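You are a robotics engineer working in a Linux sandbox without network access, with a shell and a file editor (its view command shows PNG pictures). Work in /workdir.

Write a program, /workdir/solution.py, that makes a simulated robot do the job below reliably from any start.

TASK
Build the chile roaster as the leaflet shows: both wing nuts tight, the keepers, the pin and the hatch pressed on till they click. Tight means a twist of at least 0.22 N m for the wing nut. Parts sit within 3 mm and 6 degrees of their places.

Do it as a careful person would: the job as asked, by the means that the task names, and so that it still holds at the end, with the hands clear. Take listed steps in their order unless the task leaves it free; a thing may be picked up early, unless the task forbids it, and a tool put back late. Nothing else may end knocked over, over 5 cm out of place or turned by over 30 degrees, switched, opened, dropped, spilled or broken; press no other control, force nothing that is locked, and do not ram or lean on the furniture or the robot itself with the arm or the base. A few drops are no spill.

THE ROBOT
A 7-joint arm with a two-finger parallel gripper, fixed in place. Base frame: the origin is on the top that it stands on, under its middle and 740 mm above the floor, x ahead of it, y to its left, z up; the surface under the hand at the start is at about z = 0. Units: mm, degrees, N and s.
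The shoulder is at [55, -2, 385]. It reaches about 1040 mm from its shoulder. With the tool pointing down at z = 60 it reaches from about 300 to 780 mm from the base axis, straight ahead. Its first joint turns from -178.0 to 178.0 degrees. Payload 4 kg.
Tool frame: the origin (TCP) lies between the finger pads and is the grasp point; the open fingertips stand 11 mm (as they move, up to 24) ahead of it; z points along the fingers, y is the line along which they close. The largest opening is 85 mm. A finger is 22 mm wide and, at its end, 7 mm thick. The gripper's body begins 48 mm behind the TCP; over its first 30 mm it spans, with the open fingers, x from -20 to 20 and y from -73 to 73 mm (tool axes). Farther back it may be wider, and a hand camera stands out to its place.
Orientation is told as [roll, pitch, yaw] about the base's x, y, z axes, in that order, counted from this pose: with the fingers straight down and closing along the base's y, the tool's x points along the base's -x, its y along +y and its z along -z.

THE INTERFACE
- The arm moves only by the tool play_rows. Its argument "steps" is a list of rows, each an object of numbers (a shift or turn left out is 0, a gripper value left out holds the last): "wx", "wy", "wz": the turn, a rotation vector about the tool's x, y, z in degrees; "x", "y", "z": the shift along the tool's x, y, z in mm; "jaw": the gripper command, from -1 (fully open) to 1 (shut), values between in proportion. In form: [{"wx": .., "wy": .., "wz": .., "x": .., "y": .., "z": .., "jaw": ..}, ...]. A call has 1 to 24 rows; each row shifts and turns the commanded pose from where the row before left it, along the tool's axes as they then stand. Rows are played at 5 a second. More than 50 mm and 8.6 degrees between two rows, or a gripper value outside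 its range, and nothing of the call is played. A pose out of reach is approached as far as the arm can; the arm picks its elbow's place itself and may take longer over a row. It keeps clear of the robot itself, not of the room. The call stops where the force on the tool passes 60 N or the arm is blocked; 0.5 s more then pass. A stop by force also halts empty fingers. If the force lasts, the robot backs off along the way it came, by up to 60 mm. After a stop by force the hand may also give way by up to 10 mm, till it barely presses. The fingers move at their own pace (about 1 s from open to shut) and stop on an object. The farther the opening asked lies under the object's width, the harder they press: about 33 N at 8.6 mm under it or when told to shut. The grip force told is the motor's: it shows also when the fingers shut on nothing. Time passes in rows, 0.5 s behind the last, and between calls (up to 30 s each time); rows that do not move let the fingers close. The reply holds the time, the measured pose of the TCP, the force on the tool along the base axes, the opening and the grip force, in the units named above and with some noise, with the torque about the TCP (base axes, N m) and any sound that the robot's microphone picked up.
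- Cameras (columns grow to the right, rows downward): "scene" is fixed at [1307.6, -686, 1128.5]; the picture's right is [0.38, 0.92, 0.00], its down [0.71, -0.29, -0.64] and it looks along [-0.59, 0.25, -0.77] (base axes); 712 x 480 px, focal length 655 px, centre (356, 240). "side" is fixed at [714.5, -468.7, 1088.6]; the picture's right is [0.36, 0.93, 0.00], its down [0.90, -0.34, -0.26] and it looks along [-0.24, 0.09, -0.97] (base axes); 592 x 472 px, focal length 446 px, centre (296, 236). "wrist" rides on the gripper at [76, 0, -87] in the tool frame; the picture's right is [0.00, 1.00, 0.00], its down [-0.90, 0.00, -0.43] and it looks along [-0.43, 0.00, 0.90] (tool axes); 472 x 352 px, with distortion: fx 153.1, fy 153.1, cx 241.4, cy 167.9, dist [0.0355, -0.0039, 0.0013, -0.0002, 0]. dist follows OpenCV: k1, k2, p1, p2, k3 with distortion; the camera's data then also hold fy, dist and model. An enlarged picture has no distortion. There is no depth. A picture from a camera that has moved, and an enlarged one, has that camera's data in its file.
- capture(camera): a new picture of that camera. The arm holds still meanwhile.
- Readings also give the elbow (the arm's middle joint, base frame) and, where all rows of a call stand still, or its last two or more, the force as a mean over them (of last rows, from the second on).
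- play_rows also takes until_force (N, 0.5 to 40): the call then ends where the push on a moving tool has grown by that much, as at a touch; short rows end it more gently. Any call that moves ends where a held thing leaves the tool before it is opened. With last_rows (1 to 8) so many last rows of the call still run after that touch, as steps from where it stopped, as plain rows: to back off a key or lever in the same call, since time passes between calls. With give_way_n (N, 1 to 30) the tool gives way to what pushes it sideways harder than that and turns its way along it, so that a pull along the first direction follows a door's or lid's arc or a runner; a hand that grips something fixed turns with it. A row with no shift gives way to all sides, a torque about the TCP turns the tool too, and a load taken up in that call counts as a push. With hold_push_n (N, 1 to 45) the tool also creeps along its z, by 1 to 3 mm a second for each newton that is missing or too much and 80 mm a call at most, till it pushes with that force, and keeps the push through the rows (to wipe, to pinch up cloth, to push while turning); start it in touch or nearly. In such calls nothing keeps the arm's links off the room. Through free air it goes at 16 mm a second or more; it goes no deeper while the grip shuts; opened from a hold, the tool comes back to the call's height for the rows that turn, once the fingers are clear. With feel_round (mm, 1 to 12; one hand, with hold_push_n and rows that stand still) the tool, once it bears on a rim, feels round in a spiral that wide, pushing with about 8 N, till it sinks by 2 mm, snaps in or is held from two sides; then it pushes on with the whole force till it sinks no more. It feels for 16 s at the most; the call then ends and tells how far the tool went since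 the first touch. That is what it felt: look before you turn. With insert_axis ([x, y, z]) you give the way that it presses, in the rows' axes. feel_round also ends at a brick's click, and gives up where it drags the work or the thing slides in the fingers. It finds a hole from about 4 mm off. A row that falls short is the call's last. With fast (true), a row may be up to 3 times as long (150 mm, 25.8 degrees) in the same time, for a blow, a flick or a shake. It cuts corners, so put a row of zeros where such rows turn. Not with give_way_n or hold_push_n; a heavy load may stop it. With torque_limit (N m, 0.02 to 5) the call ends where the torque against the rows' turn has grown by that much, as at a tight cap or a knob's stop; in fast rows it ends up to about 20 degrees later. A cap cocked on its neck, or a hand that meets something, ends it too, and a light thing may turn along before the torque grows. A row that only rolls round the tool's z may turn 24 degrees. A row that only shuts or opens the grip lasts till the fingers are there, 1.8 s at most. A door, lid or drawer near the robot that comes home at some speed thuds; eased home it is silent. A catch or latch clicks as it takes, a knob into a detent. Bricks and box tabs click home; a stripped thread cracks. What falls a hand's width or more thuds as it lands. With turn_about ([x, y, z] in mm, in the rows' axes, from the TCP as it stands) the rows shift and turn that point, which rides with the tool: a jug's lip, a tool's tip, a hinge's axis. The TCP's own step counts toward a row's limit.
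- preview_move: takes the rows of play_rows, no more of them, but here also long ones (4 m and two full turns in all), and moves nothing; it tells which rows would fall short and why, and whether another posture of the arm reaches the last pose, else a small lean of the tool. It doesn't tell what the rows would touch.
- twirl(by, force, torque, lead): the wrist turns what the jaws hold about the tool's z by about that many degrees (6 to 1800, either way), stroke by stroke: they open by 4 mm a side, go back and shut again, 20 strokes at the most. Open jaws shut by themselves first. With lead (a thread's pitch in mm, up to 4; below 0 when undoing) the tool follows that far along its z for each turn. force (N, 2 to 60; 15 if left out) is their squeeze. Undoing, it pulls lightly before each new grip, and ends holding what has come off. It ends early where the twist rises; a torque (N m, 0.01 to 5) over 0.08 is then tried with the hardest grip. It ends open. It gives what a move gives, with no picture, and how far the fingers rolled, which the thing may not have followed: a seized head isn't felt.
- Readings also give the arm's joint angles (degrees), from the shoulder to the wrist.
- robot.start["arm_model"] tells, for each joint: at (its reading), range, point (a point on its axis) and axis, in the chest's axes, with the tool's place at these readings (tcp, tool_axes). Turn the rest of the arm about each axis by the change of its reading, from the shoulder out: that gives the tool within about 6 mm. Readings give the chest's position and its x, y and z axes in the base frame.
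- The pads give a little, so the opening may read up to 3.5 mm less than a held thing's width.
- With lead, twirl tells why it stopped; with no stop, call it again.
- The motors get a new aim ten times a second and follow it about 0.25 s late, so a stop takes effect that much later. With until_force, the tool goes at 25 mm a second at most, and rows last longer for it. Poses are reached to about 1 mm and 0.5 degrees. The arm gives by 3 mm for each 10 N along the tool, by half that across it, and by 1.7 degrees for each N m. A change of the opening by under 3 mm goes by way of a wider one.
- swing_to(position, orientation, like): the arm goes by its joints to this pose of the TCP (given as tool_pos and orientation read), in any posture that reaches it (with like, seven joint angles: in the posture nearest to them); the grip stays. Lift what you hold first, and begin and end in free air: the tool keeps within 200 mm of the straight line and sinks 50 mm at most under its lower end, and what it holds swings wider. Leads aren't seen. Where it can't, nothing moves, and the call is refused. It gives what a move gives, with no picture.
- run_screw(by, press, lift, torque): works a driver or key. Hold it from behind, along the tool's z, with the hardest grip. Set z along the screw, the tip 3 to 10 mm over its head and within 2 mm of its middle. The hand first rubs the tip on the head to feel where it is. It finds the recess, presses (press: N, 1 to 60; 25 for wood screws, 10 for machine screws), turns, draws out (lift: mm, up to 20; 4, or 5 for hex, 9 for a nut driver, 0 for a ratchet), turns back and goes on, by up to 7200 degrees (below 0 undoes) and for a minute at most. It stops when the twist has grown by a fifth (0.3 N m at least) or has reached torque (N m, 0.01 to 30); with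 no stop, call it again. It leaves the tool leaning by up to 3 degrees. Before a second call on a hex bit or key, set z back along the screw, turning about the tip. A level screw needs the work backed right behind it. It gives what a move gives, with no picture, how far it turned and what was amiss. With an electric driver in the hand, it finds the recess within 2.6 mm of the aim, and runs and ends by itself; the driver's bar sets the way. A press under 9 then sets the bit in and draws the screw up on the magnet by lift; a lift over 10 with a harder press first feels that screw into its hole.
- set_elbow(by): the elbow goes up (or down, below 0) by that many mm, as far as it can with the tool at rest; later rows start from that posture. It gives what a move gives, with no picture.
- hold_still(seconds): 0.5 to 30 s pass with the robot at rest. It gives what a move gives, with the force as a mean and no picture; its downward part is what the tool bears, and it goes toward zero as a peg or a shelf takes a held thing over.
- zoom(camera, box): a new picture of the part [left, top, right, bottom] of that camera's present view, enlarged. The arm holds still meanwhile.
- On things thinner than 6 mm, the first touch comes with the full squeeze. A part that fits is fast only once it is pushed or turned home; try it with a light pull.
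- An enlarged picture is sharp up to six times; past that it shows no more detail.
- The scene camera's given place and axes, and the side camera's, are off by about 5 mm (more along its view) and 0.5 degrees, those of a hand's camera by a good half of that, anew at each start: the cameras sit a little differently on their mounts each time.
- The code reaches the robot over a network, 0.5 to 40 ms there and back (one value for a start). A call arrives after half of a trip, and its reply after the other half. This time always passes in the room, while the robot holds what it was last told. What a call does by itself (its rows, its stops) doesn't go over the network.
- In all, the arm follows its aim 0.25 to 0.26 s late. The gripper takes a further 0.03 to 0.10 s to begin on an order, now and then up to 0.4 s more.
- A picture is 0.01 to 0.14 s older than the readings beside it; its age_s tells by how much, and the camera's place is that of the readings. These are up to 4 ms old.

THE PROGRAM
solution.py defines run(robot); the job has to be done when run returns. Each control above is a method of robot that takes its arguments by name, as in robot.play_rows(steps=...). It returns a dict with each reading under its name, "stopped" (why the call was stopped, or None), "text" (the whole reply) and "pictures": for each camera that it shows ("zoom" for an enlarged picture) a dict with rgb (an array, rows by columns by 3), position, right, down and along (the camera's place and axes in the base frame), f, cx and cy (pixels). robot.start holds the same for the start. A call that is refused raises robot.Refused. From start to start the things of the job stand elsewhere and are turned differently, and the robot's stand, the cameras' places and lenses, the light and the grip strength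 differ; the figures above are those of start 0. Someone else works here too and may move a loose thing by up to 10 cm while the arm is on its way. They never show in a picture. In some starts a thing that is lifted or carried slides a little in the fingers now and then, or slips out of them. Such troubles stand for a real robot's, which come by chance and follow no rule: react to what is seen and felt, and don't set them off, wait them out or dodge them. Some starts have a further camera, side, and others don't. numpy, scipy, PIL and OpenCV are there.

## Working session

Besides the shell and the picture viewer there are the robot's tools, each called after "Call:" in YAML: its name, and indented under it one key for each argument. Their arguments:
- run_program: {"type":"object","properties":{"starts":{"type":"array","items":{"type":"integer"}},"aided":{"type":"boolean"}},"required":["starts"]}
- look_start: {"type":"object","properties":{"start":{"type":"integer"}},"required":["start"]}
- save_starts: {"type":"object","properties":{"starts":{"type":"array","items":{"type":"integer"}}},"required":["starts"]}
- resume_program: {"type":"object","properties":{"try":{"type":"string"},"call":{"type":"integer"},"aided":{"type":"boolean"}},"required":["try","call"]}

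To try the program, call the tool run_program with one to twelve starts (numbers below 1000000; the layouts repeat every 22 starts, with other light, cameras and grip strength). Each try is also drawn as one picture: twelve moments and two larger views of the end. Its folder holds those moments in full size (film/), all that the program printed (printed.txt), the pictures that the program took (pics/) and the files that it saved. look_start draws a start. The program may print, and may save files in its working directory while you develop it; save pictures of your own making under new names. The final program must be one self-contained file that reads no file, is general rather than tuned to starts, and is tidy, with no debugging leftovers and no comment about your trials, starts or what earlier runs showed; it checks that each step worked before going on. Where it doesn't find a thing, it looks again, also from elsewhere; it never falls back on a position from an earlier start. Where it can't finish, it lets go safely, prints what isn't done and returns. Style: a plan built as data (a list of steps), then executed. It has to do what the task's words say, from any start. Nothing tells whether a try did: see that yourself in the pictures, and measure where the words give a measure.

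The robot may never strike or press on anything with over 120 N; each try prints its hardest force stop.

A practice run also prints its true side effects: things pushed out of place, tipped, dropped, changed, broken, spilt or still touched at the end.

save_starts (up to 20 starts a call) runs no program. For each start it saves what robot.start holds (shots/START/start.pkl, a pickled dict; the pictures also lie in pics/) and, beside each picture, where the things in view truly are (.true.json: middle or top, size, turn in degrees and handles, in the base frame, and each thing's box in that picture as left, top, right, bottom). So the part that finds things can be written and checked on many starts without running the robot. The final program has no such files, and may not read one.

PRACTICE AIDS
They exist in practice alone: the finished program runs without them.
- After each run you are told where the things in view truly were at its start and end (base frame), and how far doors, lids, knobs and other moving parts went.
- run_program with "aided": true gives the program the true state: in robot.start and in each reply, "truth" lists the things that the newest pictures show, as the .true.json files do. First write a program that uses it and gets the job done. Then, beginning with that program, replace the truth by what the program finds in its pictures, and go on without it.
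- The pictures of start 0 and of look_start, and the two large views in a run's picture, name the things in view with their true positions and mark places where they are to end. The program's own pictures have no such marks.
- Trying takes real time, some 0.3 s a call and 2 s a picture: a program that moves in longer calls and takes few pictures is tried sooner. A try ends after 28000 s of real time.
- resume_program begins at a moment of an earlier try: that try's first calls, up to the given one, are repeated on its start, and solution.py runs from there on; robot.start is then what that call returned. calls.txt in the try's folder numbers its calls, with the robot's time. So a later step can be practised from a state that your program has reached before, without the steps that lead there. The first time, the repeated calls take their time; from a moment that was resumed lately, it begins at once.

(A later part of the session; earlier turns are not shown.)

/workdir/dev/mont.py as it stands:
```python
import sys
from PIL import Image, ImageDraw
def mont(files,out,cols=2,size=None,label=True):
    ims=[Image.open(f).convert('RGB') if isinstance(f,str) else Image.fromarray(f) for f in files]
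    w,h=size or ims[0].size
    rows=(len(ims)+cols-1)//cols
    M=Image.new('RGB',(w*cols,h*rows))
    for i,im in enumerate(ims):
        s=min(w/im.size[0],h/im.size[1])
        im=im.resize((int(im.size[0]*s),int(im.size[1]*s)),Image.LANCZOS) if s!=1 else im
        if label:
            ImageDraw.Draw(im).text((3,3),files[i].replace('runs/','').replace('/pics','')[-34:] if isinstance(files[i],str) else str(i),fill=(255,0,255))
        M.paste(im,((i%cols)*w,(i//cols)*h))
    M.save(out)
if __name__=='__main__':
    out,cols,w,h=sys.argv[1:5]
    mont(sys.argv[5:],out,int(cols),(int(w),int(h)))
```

Call:
run_program:
  starts: [150,151,154,155,156,161,165,171]

```text
start 150: the program ran to its end; ended at 1748 s after 1166 calls; force stops 0; side effects: none; picture: runs/046_start150/film.png
truly, at the start (base frame, mm): roaster base middle [479.0, 406.0, 19.0], turned -180.0 degrees; roaster upright middle [218.0, 484.0, 56.0], turned 119.0 degrees; roaster upright middle [732.0, 503.0, 56.0], turned -5.0 degrees; flame spreader middle [742.0, 358.0, 8.0], turned 174.0 degrees; mesh drum middle [113.0, 281.0, 46.0], turned 172.0 degrees; crank middle [216.0, 568.0, 35.0], turned 17.0 degrees; wing nut middle [318.0, 508.0, 11.0], turned 15.0 degrees; axle keeper middle [488.0, 553.0, 9.0], turned -102.0 degrees; wing nut middle [313.0, 281.0, 11.0], turned 18.0 degrees; axle keeper middle [426.0, 251.0, 9.0], turned -110.0 degrees; drum hatch middle [756.0, 127.0, 15.0], turned 117.0 degrees; linch pin middle [40.0, 462.0, 19.0], turned 93.0 degrees; chile roaster leaflet middle [402.0, 59.0, 133.0], turned 169.0 degrees
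truly, at the end (base frame, mm): roaster base middle [462.0, 429.0, 19.0], turned -176.0 degrees; roaster upright middle [580.0, 437.0, 70.0], turned 4.0 degrees; roaster upright middle [345.0, 420.0, 70.0], turned -176.0 degrees; flame spreader middle [462.0, 429.0, 22.0], turned -176.0 degrees; mesh drum middle [444.0, 427.0, 110.0], turned -176.0 degrees; crank middle [327.0, 419.0, 84.0], turned -177.0 degrees; wing nut middle [336.0, 420.0, 30.0], turned -27.0 degrees; axle keeper middle [555.0, 436.0, 129.0], turned -176.0 degrees; wing nut middle [587.0, 438.0, 30.0], turned -22.0 degrees; axle keeper middle [369.0, 422.0, 129.0], turned 4.0 degrees; drum hatch middle [461.0, 430.0, 166.0], turned -176.0 degrees; linch pin middle [333.0, 419.0, 119.0], turned -34.0 degrees; crank holder middle [95.0, 440.0, 46.0], turned -180.0 degrees; chile roaster leaflet middle [402.0, 59.0, 133.0], turned 169.0 degrees
flame spreader: the spreader isn't where it was
The roaster is built.

start 151: the program ran to its end; ended at 1814 s after 1079 calls; force stops 0; side effects: none; picture: runs/046_start151/film.png
truly, at the start (base frame, mm): roaster base middle [449.0, 335.0, 19.0], turned -178.0 degrees; roaster upright middle [194.0, 341.0, 56.0], turned 174.0 degrees; roaster upright middle [667.0, 355.0, 56.0], turned 9.0 degrees; flame spreader middle [758.0, 318.0, 8.0], turned -98.0 degrees; mesh drum middle [219.0, 208.0, 46.0], turned -150.0 degrees; crank middle [97.0, 309.0, 35.0], turned -179.0 degrees; wing nut middle [479.0, 215.0, 11.0], turned 57.0 degrees; axle keeper middle [28.0, 484.0, 9.0], turned -48.0 degrees; wing nut middle [379.0, 189.0, 11.0], turned 25.0 degrees; axle keeper middle [550.0, 448.0, 9.0], turned 125.0 degrees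; drum hatch middle [610.0, 175.0, 15.0], turned -152.0 degrees; linch pin middle [245.0, 471.0, 7.0], turned -72.0 degrees; chile roaster leaflet middle [423.0, -4.0, 133.0], turned 180.0 degrees
truly, at the end (base frame, mm): roaster base middle [462.0, 329.0, 19.0], turned -175.0 degrees; roaster upright middle [579.0, 340.0, 70.0], turned 5.0 degrees; roaster upright middle [345.0, 318.0, 70.0], turned -175.0 degrees; flame spreader middle [463.0, 329.0, 22.0], turned -174.0 degrees; mesh drum middle [444.0, 327.0, 110.0], turned -175.0 degrees; crank middle [327.0, 318.0, 84.0], turned -175.0 degrees; wing nut middle [337.0, 317.0, 30.0], turned -24.0 degrees; axle keeper middle [370.0, 320.0, 129.0], turned -174.0 degrees; wing nut middle [587.0, 341.0, 30.0], turned -25.0 degrees; axle keeper middle [554.0, 338.0, 129.0], turned 6.0 degrees; drum hatch middle [462.0, 324.0, 165.0], turned -175.0 degrees; linch pin middle [333.0, 316.0, 119.0], turned -129.0 degrees; chile roaster leaflet middle [423.0, -4.0, 133.0], turned 180.0 degrees; crank holder middle [58.0, 375.0, 46.0], turned 152.0 degrees
tightening the right wing nut: the nut isn't seen on its stud
flame spreader: the fingers missed the spreader
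flame spreader: no grip leads the spreader to its place
The roaster is built.

start 154: the program ran to its end; ended at 1758 s after 1121 calls; force stops 0; side effects: none; picture: runs/046_start154/film.png
truly, at the start (base frame, mm): roaster base middle [460.0, -285.0, 19.0], turned 0.0 degrees; roaster upright middle [697.0, -395.0, 56.0], turned 167.0 degrees; roaster upright middle [304.0, -410.0, 56.0], turned 93.0 degrees; flame spreader middle [198.0, -271.0, 8.0], turned 1.0 degrees; mesh drum middle [770.0, -159.0, 46.0], turned 13.0 degrees; crank middle [593.0, -447.0, 35.0], turned -37.0 degrees; wing nut middle [445.0, -89.0, 11.0], turned 143.0 degrees; axle keeper middle [897.0, -348.0, 9.0], turned -70.0 degrees; wing nut middle [219.0, -348.0, 11.0], turned -169.0 degrees; axle keeper middle [120.0, -374.0, 9.0], turned -82.0 degrees; drum hatch middle [284.0, -131.0, 15.0], turned -4.0 degrees; linch pin middle [721.0, -237.0, 19.0], turned -150.0 degrees; chile roaster leaflet middle [504.0, 69.0, 133.0], turned 2.0 degrees
truly, at the end (base frame, mm): roaster base middle [447.0, -290.0, 19.0], turned -6.0 degrees; roaster upright middle [564.0, -301.0, 70.0], turned -6.0 degrees; roaster upright middle [330.0, -278.0, 70.0], turned 175.0 degrees; flame spreader middle [447.0, -290.0, 22.0], turned -6.0 degrees; mesh drum middle [465.0, -291.0, 110.0], turned -6.0 degrees; crank middle [581.0, -304.0, 84.0], turned -6.0 degrees; wing nut middle [573.0, -303.0, 30.0], turned 146.0 degrees; axle keeper middle [539.0, -299.0, 129.0], turned -5.0 degrees; wing nut middle [322.0, -277.0, 30.0], turned 144.0 degrees; axle keeper middle [355.0, -280.0, 129.0], turned -6.0 degrees; drum hatch middle [447.0, -290.0, 166.0], turned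 174.0 degrees; linch pin middle [575.0, -303.0, 119.0], turned 9.0 degrees; crank holder middle [805.0, -340.0, 46.0], turned 0.0 degrees
drum: the drum doesn't sit right
right keeper: no grip leads the keeper to its place
right keeper: no grip leads the keeper to its place
linch pin: no grip leads the pin to its place
The roaster is built.

start 155: the program ran to its end; ended at 1423 s after 919 calls; force stops 0; side effects: none; picture: runs/046_start155/film.png
truly, at the start (base frame, mm): roaster base middle [484.0, 278.0, 19.0], turned 10.0 degrees; roaster upright middle [-22.0, 427.0, 56.0], turned -172.0 degrees; roaster upright middle [452.0, 464.0, 56.0], turned -27.0 degrees; flame spreader middle [771.0, 443.0, 8.0], turned 147.0 degrees; mesh drum middle [145.0, 292.0, 46.0], turned -178.0 degrees; crank middle [293.0, 458.0, 35.0], turned -114.0 degrees; wing nut middle [402.0, 558.0, 11.0], turned 78.0 degrees; axle keeper middle [363.0, 493.0, 9.0], turned 133.0 degrees; wing nut middle [174.0, 416.0, 11.0], turned -49.0 degrees; axle keeper middle [571.0, 449.0, 9.0], turned -44.0 degrees; drum hatch middle [725.0, 265.0, 15.0], turned 115.0 degrees; linch pin middle [335.0, 517.0, 19.0], turned 116.0 degrees; chile roaster leaflet middle [453.0, 34.0, 133.0], turned 176.0 degrees
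truly, at the end (base frame, mm): roaster base middle [482.0, 293.0, 19.0], turned 10.0 degrees; roaster upright middle [366.0, 272.0, 70.0], turned -170.0 degrees; roaster upright middle [598.0, 313.0, 70.0], turned 10.0 degrees; flame spreader middle [481.0, 293.0, 22.0], turned 10.0 degrees; mesh drum middle [465.0, 290.0, 110.0], turned -170.0 degrees; crank middle [350.0, 269.0, 84.0], turned -170.0 degrees; wing nut middle [606.0, 315.0, 30.0], turned -9.0 degrees; axle keeper middle [390.0, 276.0, 129.0], turned 10.0 degrees; wing nut middle [358.0, 271.0, 30.0], turned 166.0 degrees; axle keeper middle [573.0, 309.0, 129.0], turned -170.0 degrees; drum hatch middle [482.0, 296.0, 165.0], turned -170.0 degrees; linch pin middle [355.0, 271.0, 119.0], turned 139.0 degrees; chile roaster leaflet middle [453.0, 34.0, 133.0], turned 176.0 degrees; crank holder middle [95.0, 440.0, 46.0], turned -180.0 degrees
flame spreader: the fingers missed the spreader
The roaster is built.

start 156: the program ran to its end; ended at 1614 s after 999 calls; force stops 0; side effects: none; picture: runs/046_start156/film.png
truly, at the start (base frame, mm): roaster base middle [393.0, 393.0, 19.0], turned -179.0 degrees; roaster upright middle [161.0, 454.0, 56.0], turned -46.0 degrees; roaster upright middle [658.0, 414.0, 56.0], turned 90.0 degrees; flame spreader middle [697.0, 323.0, 8.0], turned -167.0 degrees; mesh drum middle [81.0, 272.0, 46.0], turned 176.0 degrees; crank middle [-30.0, 518.0, 35.0], turned -61.0 degrees; wing nut middle [503.0, 289.0, 11.0], turned -13.0 degrees; axle keeper middle [296.0, 270.0, 9.0], turned -177.0 degrees; wing nut middle [332.0, 251.0, 11.0], turned 91.0 degrees; axle keeper middle [356.0, 522.0, 9.0], turned -145.0 degrees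; drum hatch middle [713.0, 173.0, 15.0], turned 22.0 degrees; linch pin middle [261.0, 473.0, 19.0], turned 37.0 degrees; chile roaster leaflet middle [402.0, 25.0, 133.0], turned 174.0 degrees
truly, at the end (base frame, mm): roaster base middle [385.0, 372.0, 19.0], turned -175.0 degrees; roaster upright middle [502.0, 382.0, 70.0], turned 5.0 degrees; roaster upright middle [267.0, 363.0, 70.0], turned -175.0 degrees; flame spreader middle [384.0, 373.0, 22.0], turned -175.0 degrees; mesh drum middle [367.0, 371.0, 110.0], turned -176.0 degrees; crank middle [-30.0, 518.0, 35.0], turned -61.0 degrees; wing nut middle [510.0, 382.0, 30.0], turned 155.0 degrees; axle keeper middle [477.0, 380.0, 129.0], turned -175.0 degrees; wing nut middle [259.0, 362.0, 30.0], turned 158.0 degrees; axle keeper middle [353.0, 466.0, 9.0], turned 62.0 degrees; drum hatch middle [713.0, 173.0, 15.0], turned 22.0 degrees; linch pin middle [261.0, 473.0, 19.0], turned 37.0 degrees; crank holder middle [45.0, 440.0, 46.0], turned 180.0 degrees
left keeper: a swing was stopped (the held thing left the tool; the commanded pose is now the measured one)
left keeper: the keeper lies on another face
right keeper: no grip leads the keeper to its place
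right keeper: the keeper lies on another face
right keeper: no grip leads the keeper to its place
right keeper: the keeper lies on another face
right keeper: no grip leads the keeper to its place
right keeper: the keeper lies on another face
right keeper: no grip leads the keeper to its place
right keeper: the keeper lies on another face
Not done: right keeper, crank, setting the crank true, linch pin, hatch, making sure of the clicks, turning the hatch uppermost, making sure of the clicks once more, leaving the holder where it stood

start 161: the program ran to its end; ended at 1512 s after 980 calls; force stops 0; side effects: none; picture: runs/046_start161/film.png
truly, at the start (base frame, mm): roaster base middle [513.0, -39.0, 19.0], turned 135.0 degrees; roaster upright middle [487.0, 209.0, 56.0], turned 9.0 degrees; roaster upright middle [665.0, -29.0, 56.0], turned -133.0 degrees; flame spreader middle [613.0, -318.0, 8.0], turned -130.0 degrees; mesh drum middle [208.0, 106.0, 46.0], turned 126.0 degrees; crank middle [423.0, 208.0, 10.0], turned -69.0 degrees; wing nut middle [617.0, 59.0, 11.0], turned -52.0 degrees; axle keeper middle [324.0, -51.0, 9.0], turned -119.0 degrees; wing nut middle [361.0, -143.0, 11.0], turned -170.0 degrees; axle keeper middle [829.0, -240.0, 9.0], turned 43.0 degrees; drum hatch middle [471.0, -202.0, 15.0], turned 49.0 degrees; linch pin middle [366.0, 292.0, 19.0], turned 83.0 degrees; crank holder middle [313.0, 206.0, 46.0], turned 159.0 degrees
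truly, at the end (base frame, mm): roaster base middle [523.0, -25.0, 19.0], turned 140.0 degrees; roaster upright middle [613.0, -101.0, 70.0], turned -40.0 degrees; roaster upright middle [433.0, 51.0, 70.0], turned 140.0 degrees; flame spreader middle [524.0, -24.0, 22.0], turned 140.0 degrees; mesh drum middle [510.0, -14.0, 110.0], turned 139.0 degrees; crank middle [421.0, 62.0, 84.0], turned 140.0 degrees; wing nut middle [619.0, -106.0, 30.0], turned -77.0 degrees; axle keeper middle [594.0, -85.0, 129.0], turned 140.0 degrees; wing nut middle [427.0, 57.0, 30.0], turned 113.0 degrees; axle keeper middle [452.0, 35.0, 129.0], turned 140.0 degrees; drum hatch middle [524.0, -24.0, 166.0], turned -40.0 degrees; linch pin middle [426.0, 59.0, 119.0], turned 19.0 degrees; crank holder middle [313.0, 206.0, 46.0], turned 159.0 degrees; chile roaster leaflet middle [309.0, -288.0, 133.0], turned 135.0 degrees
right keeper: a swing was stopped (the held thing left the tool; the commanded pose is now the measured one)
The roaster is built.

start 165: the program ran to its end; ended at 1943 s after 1163 calls; force stops 0; side effects: none; picture: runs/046_start165/film.png
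truly, at the start (base frame, mm): roaster base middle [386.0, 365.0, 19.0], turned 178.0 degrees; roaster upright middle [167.0, 344.0, 56.0], turned -27.0 degrees; roaster upright middle [757.0, 352.0, 56.0], turned -76.0 degrees; flame spreader middle [611.0, 226.0, 8.0], turned -16.0 degrees; mesh drum middle [252.0, 199.0, 46.0], turned 5.0 degrees; crank middle [52.0, 507.0, 10.0], turned -86.0 degrees; wing nut middle [54.0, 490.0, 11.0], turned -157.0 degrees; axle keeper middle [147.0, 489.0, 9.0], turned 106.0 degrees; wing nut middle [590.0, 441.0, 11.0], turned 94.0 degrees; axle keeper middle [415.0, 226.0, 9.0], turned -28.0 degrees; drum hatch middle [742.0, 183.0, 15.0], turned 97.0 degrees; linch pin middle [-55.0, 358.0, 19.0], turned 142.0 degrees; crank holder middle [45.0, 390.0, 46.0], turned 180.0 degrees
truly, at the end (base frame, mm): roaster base middle [389.0, 372.0, 19.0], turned -178.0 degrees; roaster upright middle [507.0, 376.0, 70.0], turned 2.0 degrees; roaster upright middle [272.0, 369.0, 70.0], turned -178.0 degrees; flame spreader middle [390.0, 372.0, 22.0], turned 2.0 degrees; mesh drum middle [372.0, 371.0, 110.0], turned -178.0 degrees; crank middle [255.0, 368.0, 84.0], turned -178.0 degrees; wing nut middle [263.0, 369.0, 30.0], turned -31.0 degrees; axle keeper middle [296.0, 370.0, 129.0], turned 2.0 degrees; wing nut middle [515.0, 376.0, 30.0], turned 145.0 degrees; axle keeper middle [482.0, 375.0, 129.0], turned -178.0 degrees; drum hatch middle [390.0, 373.0, 166.0], turned -179.0 degrees; linch pin middle [261.0, 368.0, 119.0], turned -17.0 degrees; chile roaster leaflet middle [424.0, 15.0, 133.0], turned -179.0 degrees; crank holder middle [45.0, 390.0, 46.0], turned 180.0 degrees
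drum: the drum doesn't sit right
drum: the drum doesn't sit right
The roaster is built.

start 171: the program ran to its end; ended at 1743 s after 1135 calls; force stops 0; side effects: none; picture: runs/046_start171/film.png
truly, at the start (base frame, mm): roaster base middle [499.0, 314.0, 19.0], turned -179.0 degrees; roaster upright middle [306.0, 503.0, 56.0], turned -83.0 degrees; roaster upright middle [579.0, 466.0, 56.0], turned 10.0 degrees; flame spreader middle [807.0, 430.0, 8.0], turned 38.0 degrees; mesh drum middle [123.0, 267.0, 46.0], turned 176.0 degrees; crank middle [-4.0, 458.0, 10.0], turned -111.0 degrees; wing nut middle [195.0, 570.0, 11.0], turned -6.0 degrees; axle keeper middle [98.0, 555.0, 9.0], turned 154.0 degrees; wing nut middle [501.0, 547.0, 11.0], turned -71.0 degrees; axle keeper middle [454.0, 524.0, 9.0], turned 157.0 degrees; drum hatch middle [764.0, 236.0, 15.0], turned -92.0 degrees; linch pin middle [124.0, 359.0, 19.0], turned -139.0 degrees; crank holder middle [104.0, 470.0, 46.0], turned -179.0 degrees; chile roaster leaflet middle [391.0, 43.0, 133.0], turned 172.0 degrees
truly, at the end (base frame, mm): roaster base middle [500.0, 318.0, 19.0], turned -173.0 degrees; roaster upright middle [383.0, 303.0, 70.0], turned -173.0 degrees; roaster upright middle [617.0, 333.0, 70.0], turned 7.0 degrees; flame spreader middle [500.0, 317.0, 22.0], turned 7.0 degrees; mesh drum middle [483.0, 316.0, 110.0], turned -173.0 degrees; crank middle [366.0, 297.0, 84.0], turned -173.0 degrees; wing nut middle [625.0, 333.0, 30.0], turned -21.0 degrees; axle keeper middle [408.0, 307.0, 129.0], turned 7.0 degrees; wing nut middle [375.0, 302.0, 30.0], turned -14.0 degrees; axle keeper middle [592.0, 329.0, 129.0], turned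 -173.0 degrees; drum hatch middle [499.0, 329.0, 164.0], turned 7.0 degrees; linch pin middle [372.0, 304.0, 119.0], turned -117.0 degrees; chile roaster leaflet middle [391.0, 43.0, 133.0], turned 172.0 degrees
left wing nut: a swing was stopped (the held thing left the tool; the commanded pose is now the measured one)
flame spreader: the spreader isn't where it was
The roaster is built.
```

```bash
cd /workdir; grep -n "SETBACK\|way up\|route keeper\|spot keeper\|closer keeper\|shove" runs/046_start156/log.txt | cut -c1-170; echo; tail -32 runs/046_start171/log.txt | cut -c1-170
```

```text
20:34 spot keeper 0.78 [355.68 522.26 8.5] [-0 0 1]
21:34 spot keeper 0.76 [296.63 270.43 8.47] [-0 -0 1]
385:1228 route keeper 0.77 lean 0.03 0.14 43.8 22 True [-0 0 1] [-0 0 1]
389:1242 way up (182 -16 -94 -76)
395:1254 SETBACK left keeper a swing was stopped (the held thing left the tool; the commanded pose is now the measured one)
402:1257 spot keeper 0.75 [402.08 555.74 8.53] [-0 -0 1]
404:1257 route keeper 1.33 lean 0.01 0.14 43.8 22 True [-0 -0 1] [0 -0 1]
407:1278 way up (26 143 215 62)
408:1278 SETBACK left keeper the keeper lies on another face
417:1286 route keeper 4.21 lean 0.04 0.14 15.2 10 True [-0 -0 1] [-0 0 1]
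421:1314 way up (99 -6 -3 -33)
436:1387 shove [-51.42 -61.28 0] [-51.67 -62.02 1.58] 0 [0.8 1.3 -0.6] None
437:1388 SETBACK right keeper no grip leads the keeper to its place
443:1398 spot keeper 0.8 [358.46 501.11 8.51] [0 -0 1]
445:1398 route keeper 1.37 lean 0.02 0.14 43.8 22 True [0 -0 1] [0 -0 1]
447:1408 way up (14 92 233 44)
448:1408 SETBACK right keeper the keeper lies on another face
457:1457 shove [-43.3 -25 0] [-43.18 -25.1 1.28] 0 [0.9 -0.4 -1] None
458:1458 SETBACK right keeper no grip leads the keeper to its place
464:1468 spot keeper 0.79 [331.15 471.83 8.52] [0 -0 1]
466:1468 route keeper 3.02 lean 0.02 0.14 43.8 22 True [0 -0 1] [0 -0 1]
468:1480 way up (14 41 236 47)
469:1480 SETBACK right keeper the keeper lies on another face
478:1528 shove [29.54 -5.21 0] [29.44 -5.51 0.78] 0 [-0.6 0.7 0.9] None
479:1529 SETBACK right keeper no grip leads the keeper to its place
485:1539 spot keeper 0.78 [352.41 466.02 8.51] [-0 -0 1]
487:1539 route keeper 5.46 lean 15 14.97 43.8 10 True [-0 -0 1] [0 -0 1]
490:1552 way up (14 50 236 23)
491:1552 SETBACK right keeper the keeper lies on another face
499:1561 SETBACK right keeper no grip leads the keeper to its place
505:1594 spot keeper 0.74 [352.08 465.52 8.48] [0 0 1]
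507:1594 route keeper 7.89 lean 14.99 14.86 15.2 10 True [0 0 1] [-0 0 1]
509:1608 way up (108 9 159 24)
510:1608 SETBACK right keeper the keeper lies on another face

1661 gripped 20 20 [0.12 0.1 0.58] [0.17 0.06 -0.15]
1663 hover (0.89 0.81 0.73)
1665   way 135 2 2 [21 62 1 48 6 57 -26] [29 38 0 88 -15 50 77]
1666   way 175 2 2 [21 60 1 45 6 62 -25] [29 38 0 88 -15 50 77]
1673 fit210 build d [-0.14 0.03 -0] r [-0 -0 -0.02] sup 0.94 1611 
1673 fit211 hatch d [-1.1 -0.06 1.05] r [0.79 0.31 -2.81] sup 0.98 489 
1677 over (10.55 [-0.09 0.15 -0.01])
1679 HEARD heard: snap
1679 pushed 4 (1.24 [-0.32 0.16 -0.01]) [0.4 1.4 0.7] 19.6 the force on the tool changed by
1685 fit212 build d [0.04 0.16 -0] r [-0 -0 -0.01] sup 0.93 2467 
1685 fit213 drum d [0.03 -0.17 0] r [6.05 0 0] sup 0.81 808 2
1688 fit214 build d [0.12 0.1 -0] r [0 -0 0.02] sup 0.93 1657 
1688 fit215 hatch d [-0.37 2.62 -0.37] r [-2.24 -0.39 0.16] sup 1 472 
1688 sits 1.99 2.28 (snap)
1688 CHECKPOINT making sure of the clicks 1687.7 cpu 215 rss 346
1688 CHECKPOINT turning the hatch uppermost 1687.7 cpu 215 rss 346
1690 fit216 build d [-0.14 -0.03 -0] r [-0 -0 0.01] sup 0.93 2345 
1690 fit217 drum d [0.01 -0.34 0.04] r [2.74 0 0.02] sup 0.98 757 
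1690 lean 11.53
1700 gripped 20 20 [0.54 -0.11 -0.31] [-1.37 -0.39 0.32]
1707 fit218 build d [-0.05 -0.18 -0] r [0 -0 -0.03] sup 0.91 2395 
1707 fit219 drum d [-0.1 -0.29 -0.02] r [7.7 -0 0.06] sup 0.74 717 7
1707 lean 7.7
1718 gripped 19.9 20 [-0.3 -0.24 -0.9] [-1.36 -0.22 0.05]
1725 fit220 build d [-0.03 -0.28 -0] r [-0 -0 0.06] sup 0.91 2509 
1725 fit221 drum d [-0.02 -0.19 -0.01] r [8.05 0 -0.01] sup 0.78 632 7
1725 lean 8.05
1736 gripped 20.1 20 [0.09 -0.1 -0.22] [-1.47 0.02 0.5]
1743 fit222 build d [0.19 -0.12 -0] r [-0 -0 -0.01] sup 0.9 2493 
1743 fit223 drum d [0.04 -0 -0.01] r [7.44 -0 0.01] sup 0.77 638 7
1743 CHECKPOINT making sure of the clicks once more 1742.7 cpu 229 rss 346
1743 CHECKPOINT leaving the holder where it stood 1742.7 cpu 229 rss 346
```

View /workdir/runs/046_start156/film.png

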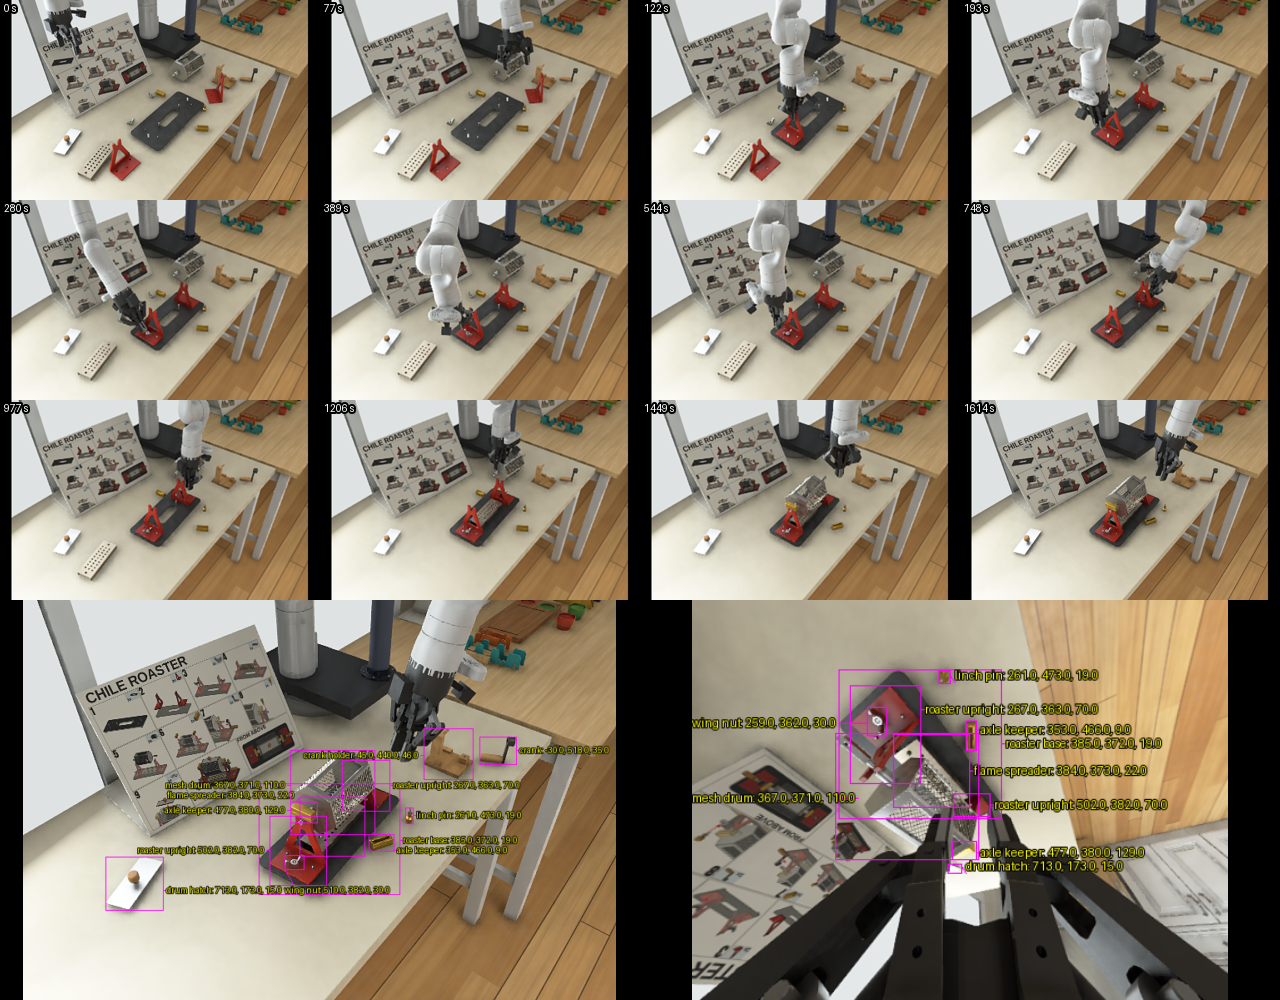

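```bash
cd /workdir; R=runs/046_start171; python dev/mont.py /tmp/m.png 1 1416 352 $R/fit217.jpg $R/fit219.jpg $R/fit223.jpg; tail -32 $R/calls.txt | cut -c1-200; grep -h "lean \|drum d" runs/046_start1{50,51,54,55,61,65}/log.txt | grep -v route | awk '$1>1400' | cut -c1-100 | tail -60
```

```text
1102 1699.6 s play_rows
1103 1702.8 s play_rows
1104 1703.9 s play_rows
1105 1705.8 s play_rows
1106 1707.3 s play_rows
1107 1707.3 s zoom
1108 1707.3 s zoom
1109 1707.3 s zoom
1110 1711.4 s play_rows
1111 1712.8 s play_rows
1112 1713.5 s play_rows
1113 1716.6 s play_rows
1114 1717.9 s play_rows
1115 1720.4 s play_rows
1116 1721.6 s play_rows
1117 1723.5 s play_rows
1118 1725.0 s play_rows
1119 1725.0 s zoom
1120 1725.0 s zoom
1121 1725.1 s zoom
1122 1729.1 s play_rows
1123 1730.5 s play_rows
1124 1731.2 s play_rows
1125 1734.3 s play_rows
1126 1735.6 s play_rows
1127 1738.2 s play_rows
1128 1739.3 s play_rows
1129 1741.2 s play_rows
1130 1742.7 s play_rows
1131 1742.7 s zoom
1132 1742.8 s zoom
1133 1742.8 s zoom
1751 fit211 drum d [0.18 0.38 0.02] r [1.72 0 -0.05] sup 0.86 473 2
1756 fit215 drum d [0.07 0.22 0.02] r [0.33 0 -0.04] sup 0.87 474 
1756 lean 3.14
1774 fit217 drum d [-0.37 0.45 -0] r [-7.4 0 -0.04] sup 0.72 729 7
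1774 lean -7.4
1795 fit219 drum d [0.44 -0.52 0.02] r [-3.95 -0 0.1] sup 0.88 537 3
1795 lean -3.95
1814 fit221 drum d [0.02 -0.1 0.04] r [-5.61 -0 0.09] sup 0.86 700 
1414 fit182 drum d [-0.24 -0.19 -0.02] r [0.39 -0.01 -0.09] sup 0.97 873 
1418 fit186 drum d [-0.09 -0.1 0.02] r [0.26 0.01 -0.07] sup 0.89 938 
1422 fit189 drum d [-0.05 -0.04 0.02] r [-0.05 0.01 -0.03] sup 0.9 934 
1422 lean 0.67
1614 fit204 drum d [0.18 -0.1 0.03] r [-0.07 -0 -0.05] sup 0.95 1000 
1614 lean 0.6
1659 fit209 drum d [-0.62 0.19 0.02] r [-0.62 0 -0.04] sup 0.98 767 
1664 fit213 drum d [-0.16 0.06 0.03] r [-0.07 0 0] sup 0.98 780 
1664 lean -0.08
1716 fit218 drum d [0.18 -0.37 -0] r [-2.15 0 0.02] sup 0.89 567 
1722 fit222 drum d [-0.01 -0.1 0.02] r [-0.28 -0.01 0.04] sup 0.9 569 
1722 lean -2.51
1415 fit186 drum d [-0.01 -0.5 0.02] r [0.26 0.01 0.03] sup 0.84 584 2
1423 fit190 drum d [0.01 -0.38 0.04] r [-0.36 -0 0.06] sup 0.85 619 3
1423 lean 0.38
1423 fit176 drum d [-0.01 0.47 -0.03] r [-6.53 -0.01 -0.09] sup 0.9 984 
1428 fit180 drum d [-0.03 0.08 0.04] r [-0.09 -0.01 -0.08] sup 0.93 976 
1432 fit183 drum d [0.05 -0.02 -0] r [0.07 -0 -0.05] sup 0.93 976 
1432 lean -0.76
1467 fit188 drum d [-0.43 -0.36 0.1] r [0.67 -0 -0.02] sup 0.87 942 
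1471 fit192 drum d [-0.32 0.01 0.08] r [0 0 0.03] sup 0.88 948 
1471 lean -0.09
1507 fit197 drum d [0.14 -0.15 0.04] r [1.52 -0 0] sup 0.89 678 
1512 fit201 drum d [0.03 -0.04 0.05] r [-0.05 -0.01 -0.01] sup 0.87 701 
1512 lean 1.39
1412 fit149 drum d [0.04 -1.58 0.03] r [-0.04 0 -0.48] sup 0.95 355 
1433 fit151 drum d [-0.03 0.95 -1.79] r [-1.17 0.33 -0.05] sup 0.93 898 
1445 fit153 drum d [0.19 0.4 0.3] r [-1.01 -0.13 0.27] sup 0.69 908 18
1451 fit154 drum d [35.76 1.87 0.72] r [1.13 -22.52 -178.32] sup 0.87 1935 3
1451 SETBACK drum the drum doesn't sit right
1469 fit162 drum d [-0.08 0.35 -0.5] r [1.11 0.01 0.04] sup 0.81 920 
1489 fit164 drum d [0.34 0.02 -2.25] r [-0.93 -1.39 -0.31] sup 0.85 870 14
1505 fit166 drum d [0.84 0.55 -1.98] r [1.96 -0.03 0.32] sup 0.54 978 18
1512 fit167 drum d [36.24 1.52 0.6] r [0.66 -14.69 -179.38] sup 0.91 1982 3
1512 SETBACK drum the drum doesn't sit right
1539 fit175 drum d [-0.28 0.67 0.11] r [0.26 -0.15 0.03] sup 0.95 937 
1560 fit177 drum d [1.01 0.13 -1.27] r [-0.81 -0.01 -0.21] sup 0.94 858 
1573 fit179 drum d [0.7 0.53 0.64] r [-0.01 0.15 -0] sup 0.95 962 
1665 fit191 drum d [-0.63 0.08 0.07] r [-15.57 -0.01 0.05] sup 0.94 872 5
1665 lean -15.61
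1685 fit193 drum d [-0.23 0.25 0.09] r [-0.43 -0 0.05] sup 0.87 774 
1685 lean -0.43
1837 fit202 drum d [0.37 -0.28 0.05] r [0.68 0.01 -0.19] sup 0.9 1023 
1842 fit206 drum d [-0.02 -0.29 0.15] r [-0.04 0.03 -0.07] sup 0.95 1023 
1847 fit209 drum d [0.01 0.06 0.08] r [0.06 0.02 -0.08] sup 0.95 1021 
1847 lean 0.27
1893 fit215 drum d [-0.27 0.11 0] r [1.25 -0 0.05] sup 0.94 971 
1898 fit219 drum d [0.05 0.11 -0.03] r [0.43 -0.01 0.03] sup 0.93 976 
1898 lean 1.95
1936 fit224 drum d [0.11 -0 0.05] r [-1.67 0 0.03] sup 0.91 527 
1941 fit228 drum d [0.01 -0.04 0.06] r [-0.1 -0 0.05] sup 0.93 519 
1941 lean 0.18
```

View /tmp/m.png

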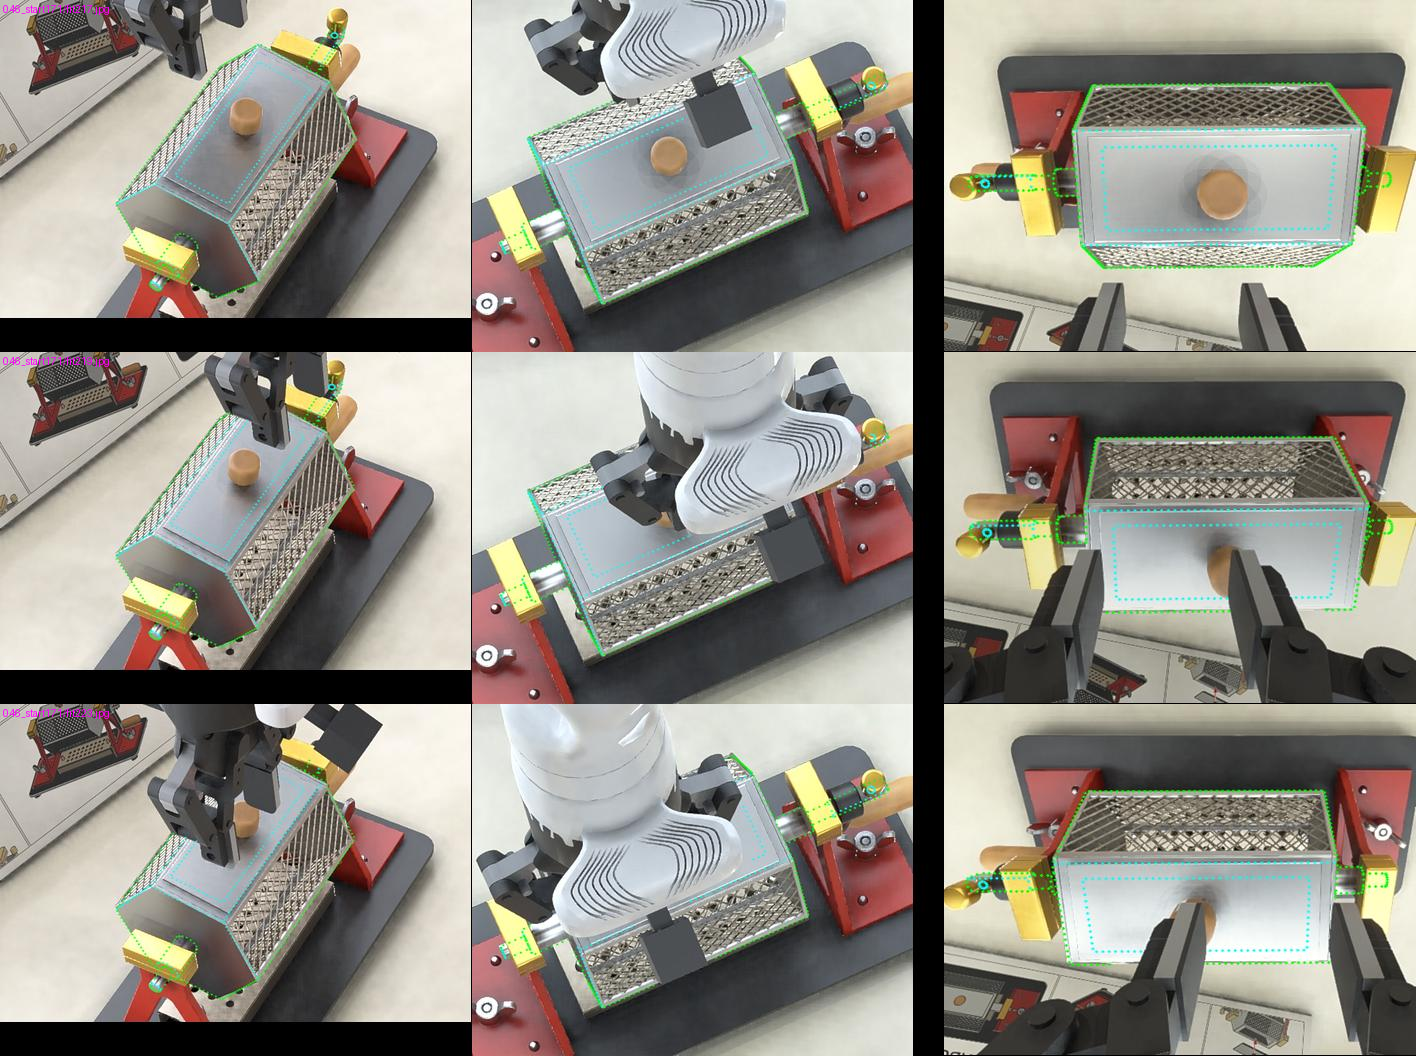

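```bash
cd /workdir; ls runs/046_start171 | grep -v "^fit\|^ck_"; for r in runs/04[2346]_start*; do if grep -q "CHECKPOINT leaving" $r/log.txt; then echo "== $r $(grep ' true ' $r/log.txt | tail -1 | cut -d' ' -f3-9) | $(awk '/CHECKPOINT linch pin/{f=1} f && / lean /&& !/route/{printf "%s ",$3} f&&/CHECKPOINT hatch/{printf "H "} f&&/CHECKPOINT turning/{printf "T "}' $r/log.txt) | $(grep 'drum d' $r/log.txt | tail -1 | cut -d'r' -f3 | cut -c1-22)"; fi; done
```

```text
calls.txt
film
film.png
log.txt
pics
printed.txt
solution.py
== runs/042_start104  | H T -0.07  |  [0.13 0.01 -0.01] sup
== runs/042_start105  | H T -4.62 -0.82  |  [-0.82 0.02 0.01] sup
== runs/042_start110  | H T -2.11  |  [0.1 0.01 -0] sup 0.9
== runs/042_start111  | H T 0.7  |  [-0.01 -0 -0.08] sup 
== runs/042_start92  | H H T -14.03 -12.73 -13.86  |  [-13.86 -0 0] sup 0.8
== runs/042_start94  | H T -1.18  |  [-0.04 -0 -0.07] sup 
== runs/043_start132 [0.03 0.47 -0.43] [-0.42 4.08 -0.35] -1.17 | H T -4.77 -11.3 -1.99  |  [-1.99 0 0.15] sup 0.
== runs/043_start133 [-1.38 0.43 -0.01] [-0.2 5.04 -0.3] 4.21 | H T 4.21 1.21  |  [1.21 0.01 -0.1] sup 
== runs/043_start134 [-0.44 0.57 -0.29] [0.36 4.85 0.26] -1.9 | H T -4.84 0.25  |  [0.25 -0 0.02] sup 0.
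== runs/043_start136 [-0.7 -0.48 -0.06] [-0.07 3.75 0.68] 0.34 | H T 8.32 6.24 1.25  |  [1.25 0.01 -0.03] sup
== runs/043_start147 [-0.24 0.08 -0.51] [-0.03 4.4 -1.64] 0.95 | H T 0.07  |  [-0.16 -0 0.01] sup 0
== runs/043_start149 [-0.88 -0 -0] [-0.36 4.13 1.18] 0.37 | H T -0.65  |  [-0.03 -0 -0.05] sup 
== runs/044_start137 [0.24 0.42 -0.3] [0.9 4.69 -0.74] 3.32 | H T 0.61  |  [-0.02 -0.01 0] sup 0
== runs/044_start139 [0.4 0.81 -0.38] [0.19 4.74 -0.8] 0.53 | H T 1.84  |  [0.1 -0.01 -0.08] sup
== runs/044_start143 [0.29 -0.14 -0.26] [0.55 4.71 -0.38] 0.23 | H H T 0.43  |  [0.01 -0 -0] sup 0.99
== runs/044_start148 [0.83 -0.18 -0.01] [-0.42 5.04 1] 0.92 | H H T 4.03 4.29 3.65  |  [3.65 0 0] sup 0.92 7
== runs/044_start168 [0.94 0.04 -0.14] [0.29 3.71 -0.54] -1.67 | H T -3.09 1.7  |  [1.7 0.01 -0.09] sup 
== runs/046_start150 [-0.46 0.3 -0.1] [-0.24 4.51 -0.06] 3.01 | 3.02 H 5.62 T 11.36 -0.04  |  [-0.04 -0.01 0.06] su
== runs/046_start151 [-0.62 0.55 -0.07] [-0.65 4.71 -0.08] 0.87 | 0.71 H 1.08 T 3.14 -7.4 -3.95  |  [-5.61 -0 0.09] sup 0
== runs/046_start154 [-0.36 -0.42 -0.01] [-0.22 4.3 0.4] 0.72 | 0.67 0.6 H -0.08 T -2.51  |  [-0.28 -0.01 0.04] su
== runs/046_start155 [-1.4 -0.59 -0.44] [0.14 4.35 -0.27] 0.3 | 0.3 H 0.48 T 0.38  |  [-0.36 -0 0.06] sup 0
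== runs/046_start161 [-0.41 -0.33 -0.52] [-0.49 3.92 -0.07] -0.84 | -0.76 H -0.09 T 1.39  |  [-0.05 -0.01 -0.01] s
== runs/046_start165 [-0.17 -0.55 0.15] [-0.92 4.79 0.64] 0.21 | 0.27 H 1.95 T 0.18  |  [-0.1 -0 0.05] sup 0.
== runs/046_start171 [0.19 -0.2 -0.34] [0.47 4.78 -0.59] -0.09 | 0.64 H 2.74 T 11.53 7.7 8.05  |  [7.44 -0 0.01] sup 0.
```

```bash
cd /workdir; cat src/b_models.py | sed -n 1,125p
```

```text
# ----------------------------------------------------------------------------
# The parts of the kit, what stands near them, and the robot's own outline.
# ----------------------------------------------------------------------------

PLATE_TOP = 14.0     # upper face of the base
STUD_X = 126.0       # studs, from the middle of the base
STUD_TOP = 31.5
FOOT_TOP = 19.0      # upper face of an upright's foot on the base
FORK_X = 93.0
FORK_TOP = 126.0
KEEPER_Z = 120.0     # lower face of a keeper on its fork
AXLE_Z = 110.0
HUB_X = 105.0        # inner face of the crank's hub on the axle
HOLE_X = 129.2       # the pin's hole in the axle
AXLE_END = 139.0


def flat(outline, height):
    return prism(outline, 2, [height]), Z


def make_base():
    pieces = [("dark", prism(rounded(155, 70, 15), 2, (10.2, PLATE_TOP)))]
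    for s in (-1, 1):
        pieces.append(("steel", lathe([(14, 2.9), (30.5, 2.9), (STUD_TOP, 2.1)], 2, (s * STUD_X, 0), 12)))
        pieces.append(("steel", lathe([(14, 2.9), (35.8, 2.9), (38.2, 2.1)], 2, (s * 64, 0), 12)))
        for t in (-1, 1):
            pieces.append(("steel", lathe([(14, 2.4), (19, 2.4), (22.3, 1.6)], 2, (s * 110, t * 30), 12)))
    return Shape(pieces, [flat(rounded(52.1, 18.1, 12.6), PLATE_TOP)], 4)


def make_upright():
    """Origin: under the stud's hole. The foot points along x."""
    plate = (-35.9, -30.1)
    leg = [(45, 4.8), (16.9, 87.3), (0, 87.3), (0, 82.8), (32.9, 4.8)]
    prong = [(16.9, 87.3), (16.9, 112), (8.3, 112), (4.7, 104), (4.7, 87.3)]
    pieces = [box((-35.9, 20), (-45, 45), (0, 4.8)), box(plate, (-35, 35), (4.8, 17.5)), box(plate, (-16.9, 16.9), (74, 92))]
    pieces += [prism(outline, 0, plate) for outline in (leg, mirrored(leg), prong, mirrored(prong))]
    holes = [flat(circle(r, centre), 4.8) for r, centre in ((3.6, (0, 0)), (3, (-16, 30)), (3, (-16, -30)))]
    return Shape([("red", piece) for piece in pieces], holes)


def make_nut():
    wing = [(6.6, 3), (11.7, 4.1), (17.8, 12), (17.9, 20.5), (16.8, 22), (12, 22), (6.1, 12.3)]
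    pieces = [lathe([(0, 7.6), (12.2, 6.4)], 2, n=20)] + [prism(w, 1, (-1.6, 1.6)) for w in (wing, mirrored(wing))]
    bore = [flat(circle(3.4), 12.2), (prism(circle(3.4), 2, [0]), -Z)]
    return Shape([("steel", piece) for piece in pieces], bore, 1.2)


def make_spreader():
    pieces = [box((-74.9, 74.9), (-26.9, 26.9), (13.9, 16))]
    pieces += [box((-74.9, 74.9), (s * 26.9, s * 24.8), (0, 13.9)) for s in (-1, 1)]
    holes = [circle(3.9, (s * 64, 0), 8) for s in (-1, 1)]
    holes += [circle(3, (12 * i, 14 * j), 8) for i in range(-4, 5) for j in (-1, 0, 1)]
    marks = [flat(hole, 16) for hole in holes] + [(prism(hole, 2, [13.9]), -Z) for hole in holes]
    return Shape([("tan", piece) for piece in pieces], marks, 3)


def make_drum():
    """Origin: the middle of the cage. The square end of the axle points along x."""
    hexagon = [(52.7 * np.cos(a), 52.7 * np.sin(a)) for a in np.radians(np.arange(0, 360, 60))]
    square = np.vstack([box((103, 135), (-4.1, 4.1), (-4.1, 4.1)), box([AXLE_END], (-3, 3), (-3, 3))])
    pieces = [("mesh", prism(hexagon, 0, (-65, 65))), ("steel", square)]
    for s in (-1, 1):
        pieces.append(("steel", lathe([(s * 65, 7.9), (s * 88.7, 7.9)], 0)))
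        pieces.append(("steel", lathe([(s * 88.7, 3.9), (s * 103.5, 3.9)], 0)))
    opening = [(-52.4, -19.1), (52.4, -19.1), (52.4, 19.1), (-52.4, 19.1)]
    return Shape(pieces, [flat(opening, 45.7), flat(circle(2.2, (HOLE_X, 0), 12), 4.1)], 3)


def make_keeper(detailed=False):
    """Origin: the middle of the face with the pocket. The pocket and the seam show only from near."""
    marks = [(prism([(-21, 6.1), (21, 6.1)], 0, [s * 7.6]), s * X) for s in (-1, 1)]
    marks.append((prism([(-3.4, -17.6), (3.4, -17.6), (3.4, 17.6), (-3.4, 17.6)], 2, [0]), -Z))
    return Shape([("gold", box((-7.6, 7.6), (-21.7, 21.7), (0, 17)))], marks * detailed, 1.5)


def make_crank():
    """Origin: the hub's inner face. The handle points along x and the arm hangs along -z."""
    bore = [(-5, -5), (5, -5), (5, 5), (-5, 5)]
    handle = [(14.8, 5.8), (22.2, 9.2), (59.2, 9.2), (64, 8.3), (65.5, 6.3)]
    return Shape([("dark", lathe([(0, 10.1), (1, 11.1), (14, 11.1), (15, 10.1)], 0, n=20)),
                  ("dark", box((9.9, 14.8), (-6.8, 6.8), (-56.7, -8))),
                  ("wood", lathe(handle, 0, (0, -50), 20))],
                 [(prism(bore, 0, [0]), -X), (prism(bore, 0, [15]), X)], 2)


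def make_pin():
    """Origin: the tip. The head is up."""
    return Shape([("steel", lathe([(0, 1.1), (1.5, 1.7), (14, 1.7)], 2, n=12)),
                  ("gold", lathe([(14, 4.8), (15, 4.8), (17, 3.4)], 2)),
                  ("gold", lathe([(17, 3.4), (22.5, 3.4)], 2)),
                  ("gold", lathe([(22.5, 3.4), (26.2, 6.9), (35.7, 6.9), (37.2, 6)], 2, n=20))], step=1.2)


def make_hatch():
    return Shape([("steel", box((-57.9, 57.9), (-23.7, 23.7), (6.8, 8.3))),
                  ("steel", box((-51, 51), (-18, 18), (0, 6.8))),
                  ("dark", lathe([(8.3, 4.9), (14, 4.9)], 2)),
                  ("wood", lathe([(14, 7), (16.2, 10), (28.2, 10), (30.1, 8.5)], 2, n=20))])


def make_holder():
    pieces = [box((-35, 35), (-45, 45), (0, 11)), box((-34.7, -21.2), (8.2, 31.8), (11, 92)),
              lathe([(-21.2, 4.2), (13.8, 4.2)], 0, (20, 80)), box((6.2, 23.8), (-38.9, -21.2), (11, 28)),
              box((22.5, 34.9), (8.4, 31.6), (11, 19.3))]
    return Shape([("wood", piece) for piece in pieces], [flat(circle(2.2, (15, -30), 12), 28)])


def make_leaflet():
    """Origin: the middle of the lower edge. The printed side faces -y."""
    lean = shift(0, 0, 2) @ turn(X, 60)
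    panels = [(-200 + 101 * i, 8 + 87.5 * j) for i in range(4) for j in (1, 2)] + [(-200, 8)]
    frames = [[(x, y), (x + 101, y), (x + 101, y + 87.5), (x, y + 87.5)] for x, y in panels]
    frames.append([(-99, 8), (204, 8), (204, 95.5), (-99, 95.5)])
    marks = [(apply(lean, prism(np.array(frame) - (2, 0), 2, [0])), lean[:3, 2]) for frame in frames]
    return Shape([("paper", apply(lean, box((-210, 210), (0, 300), (-3, 0))))], marks, 8)


def tip_reach(width):
    """How far the fingertips stand ahead of the TCP at this opening."""
    return -33.3 + np.sqrt(57.4 ** 2 - (width / 2 - 5.7) ** 2)
```

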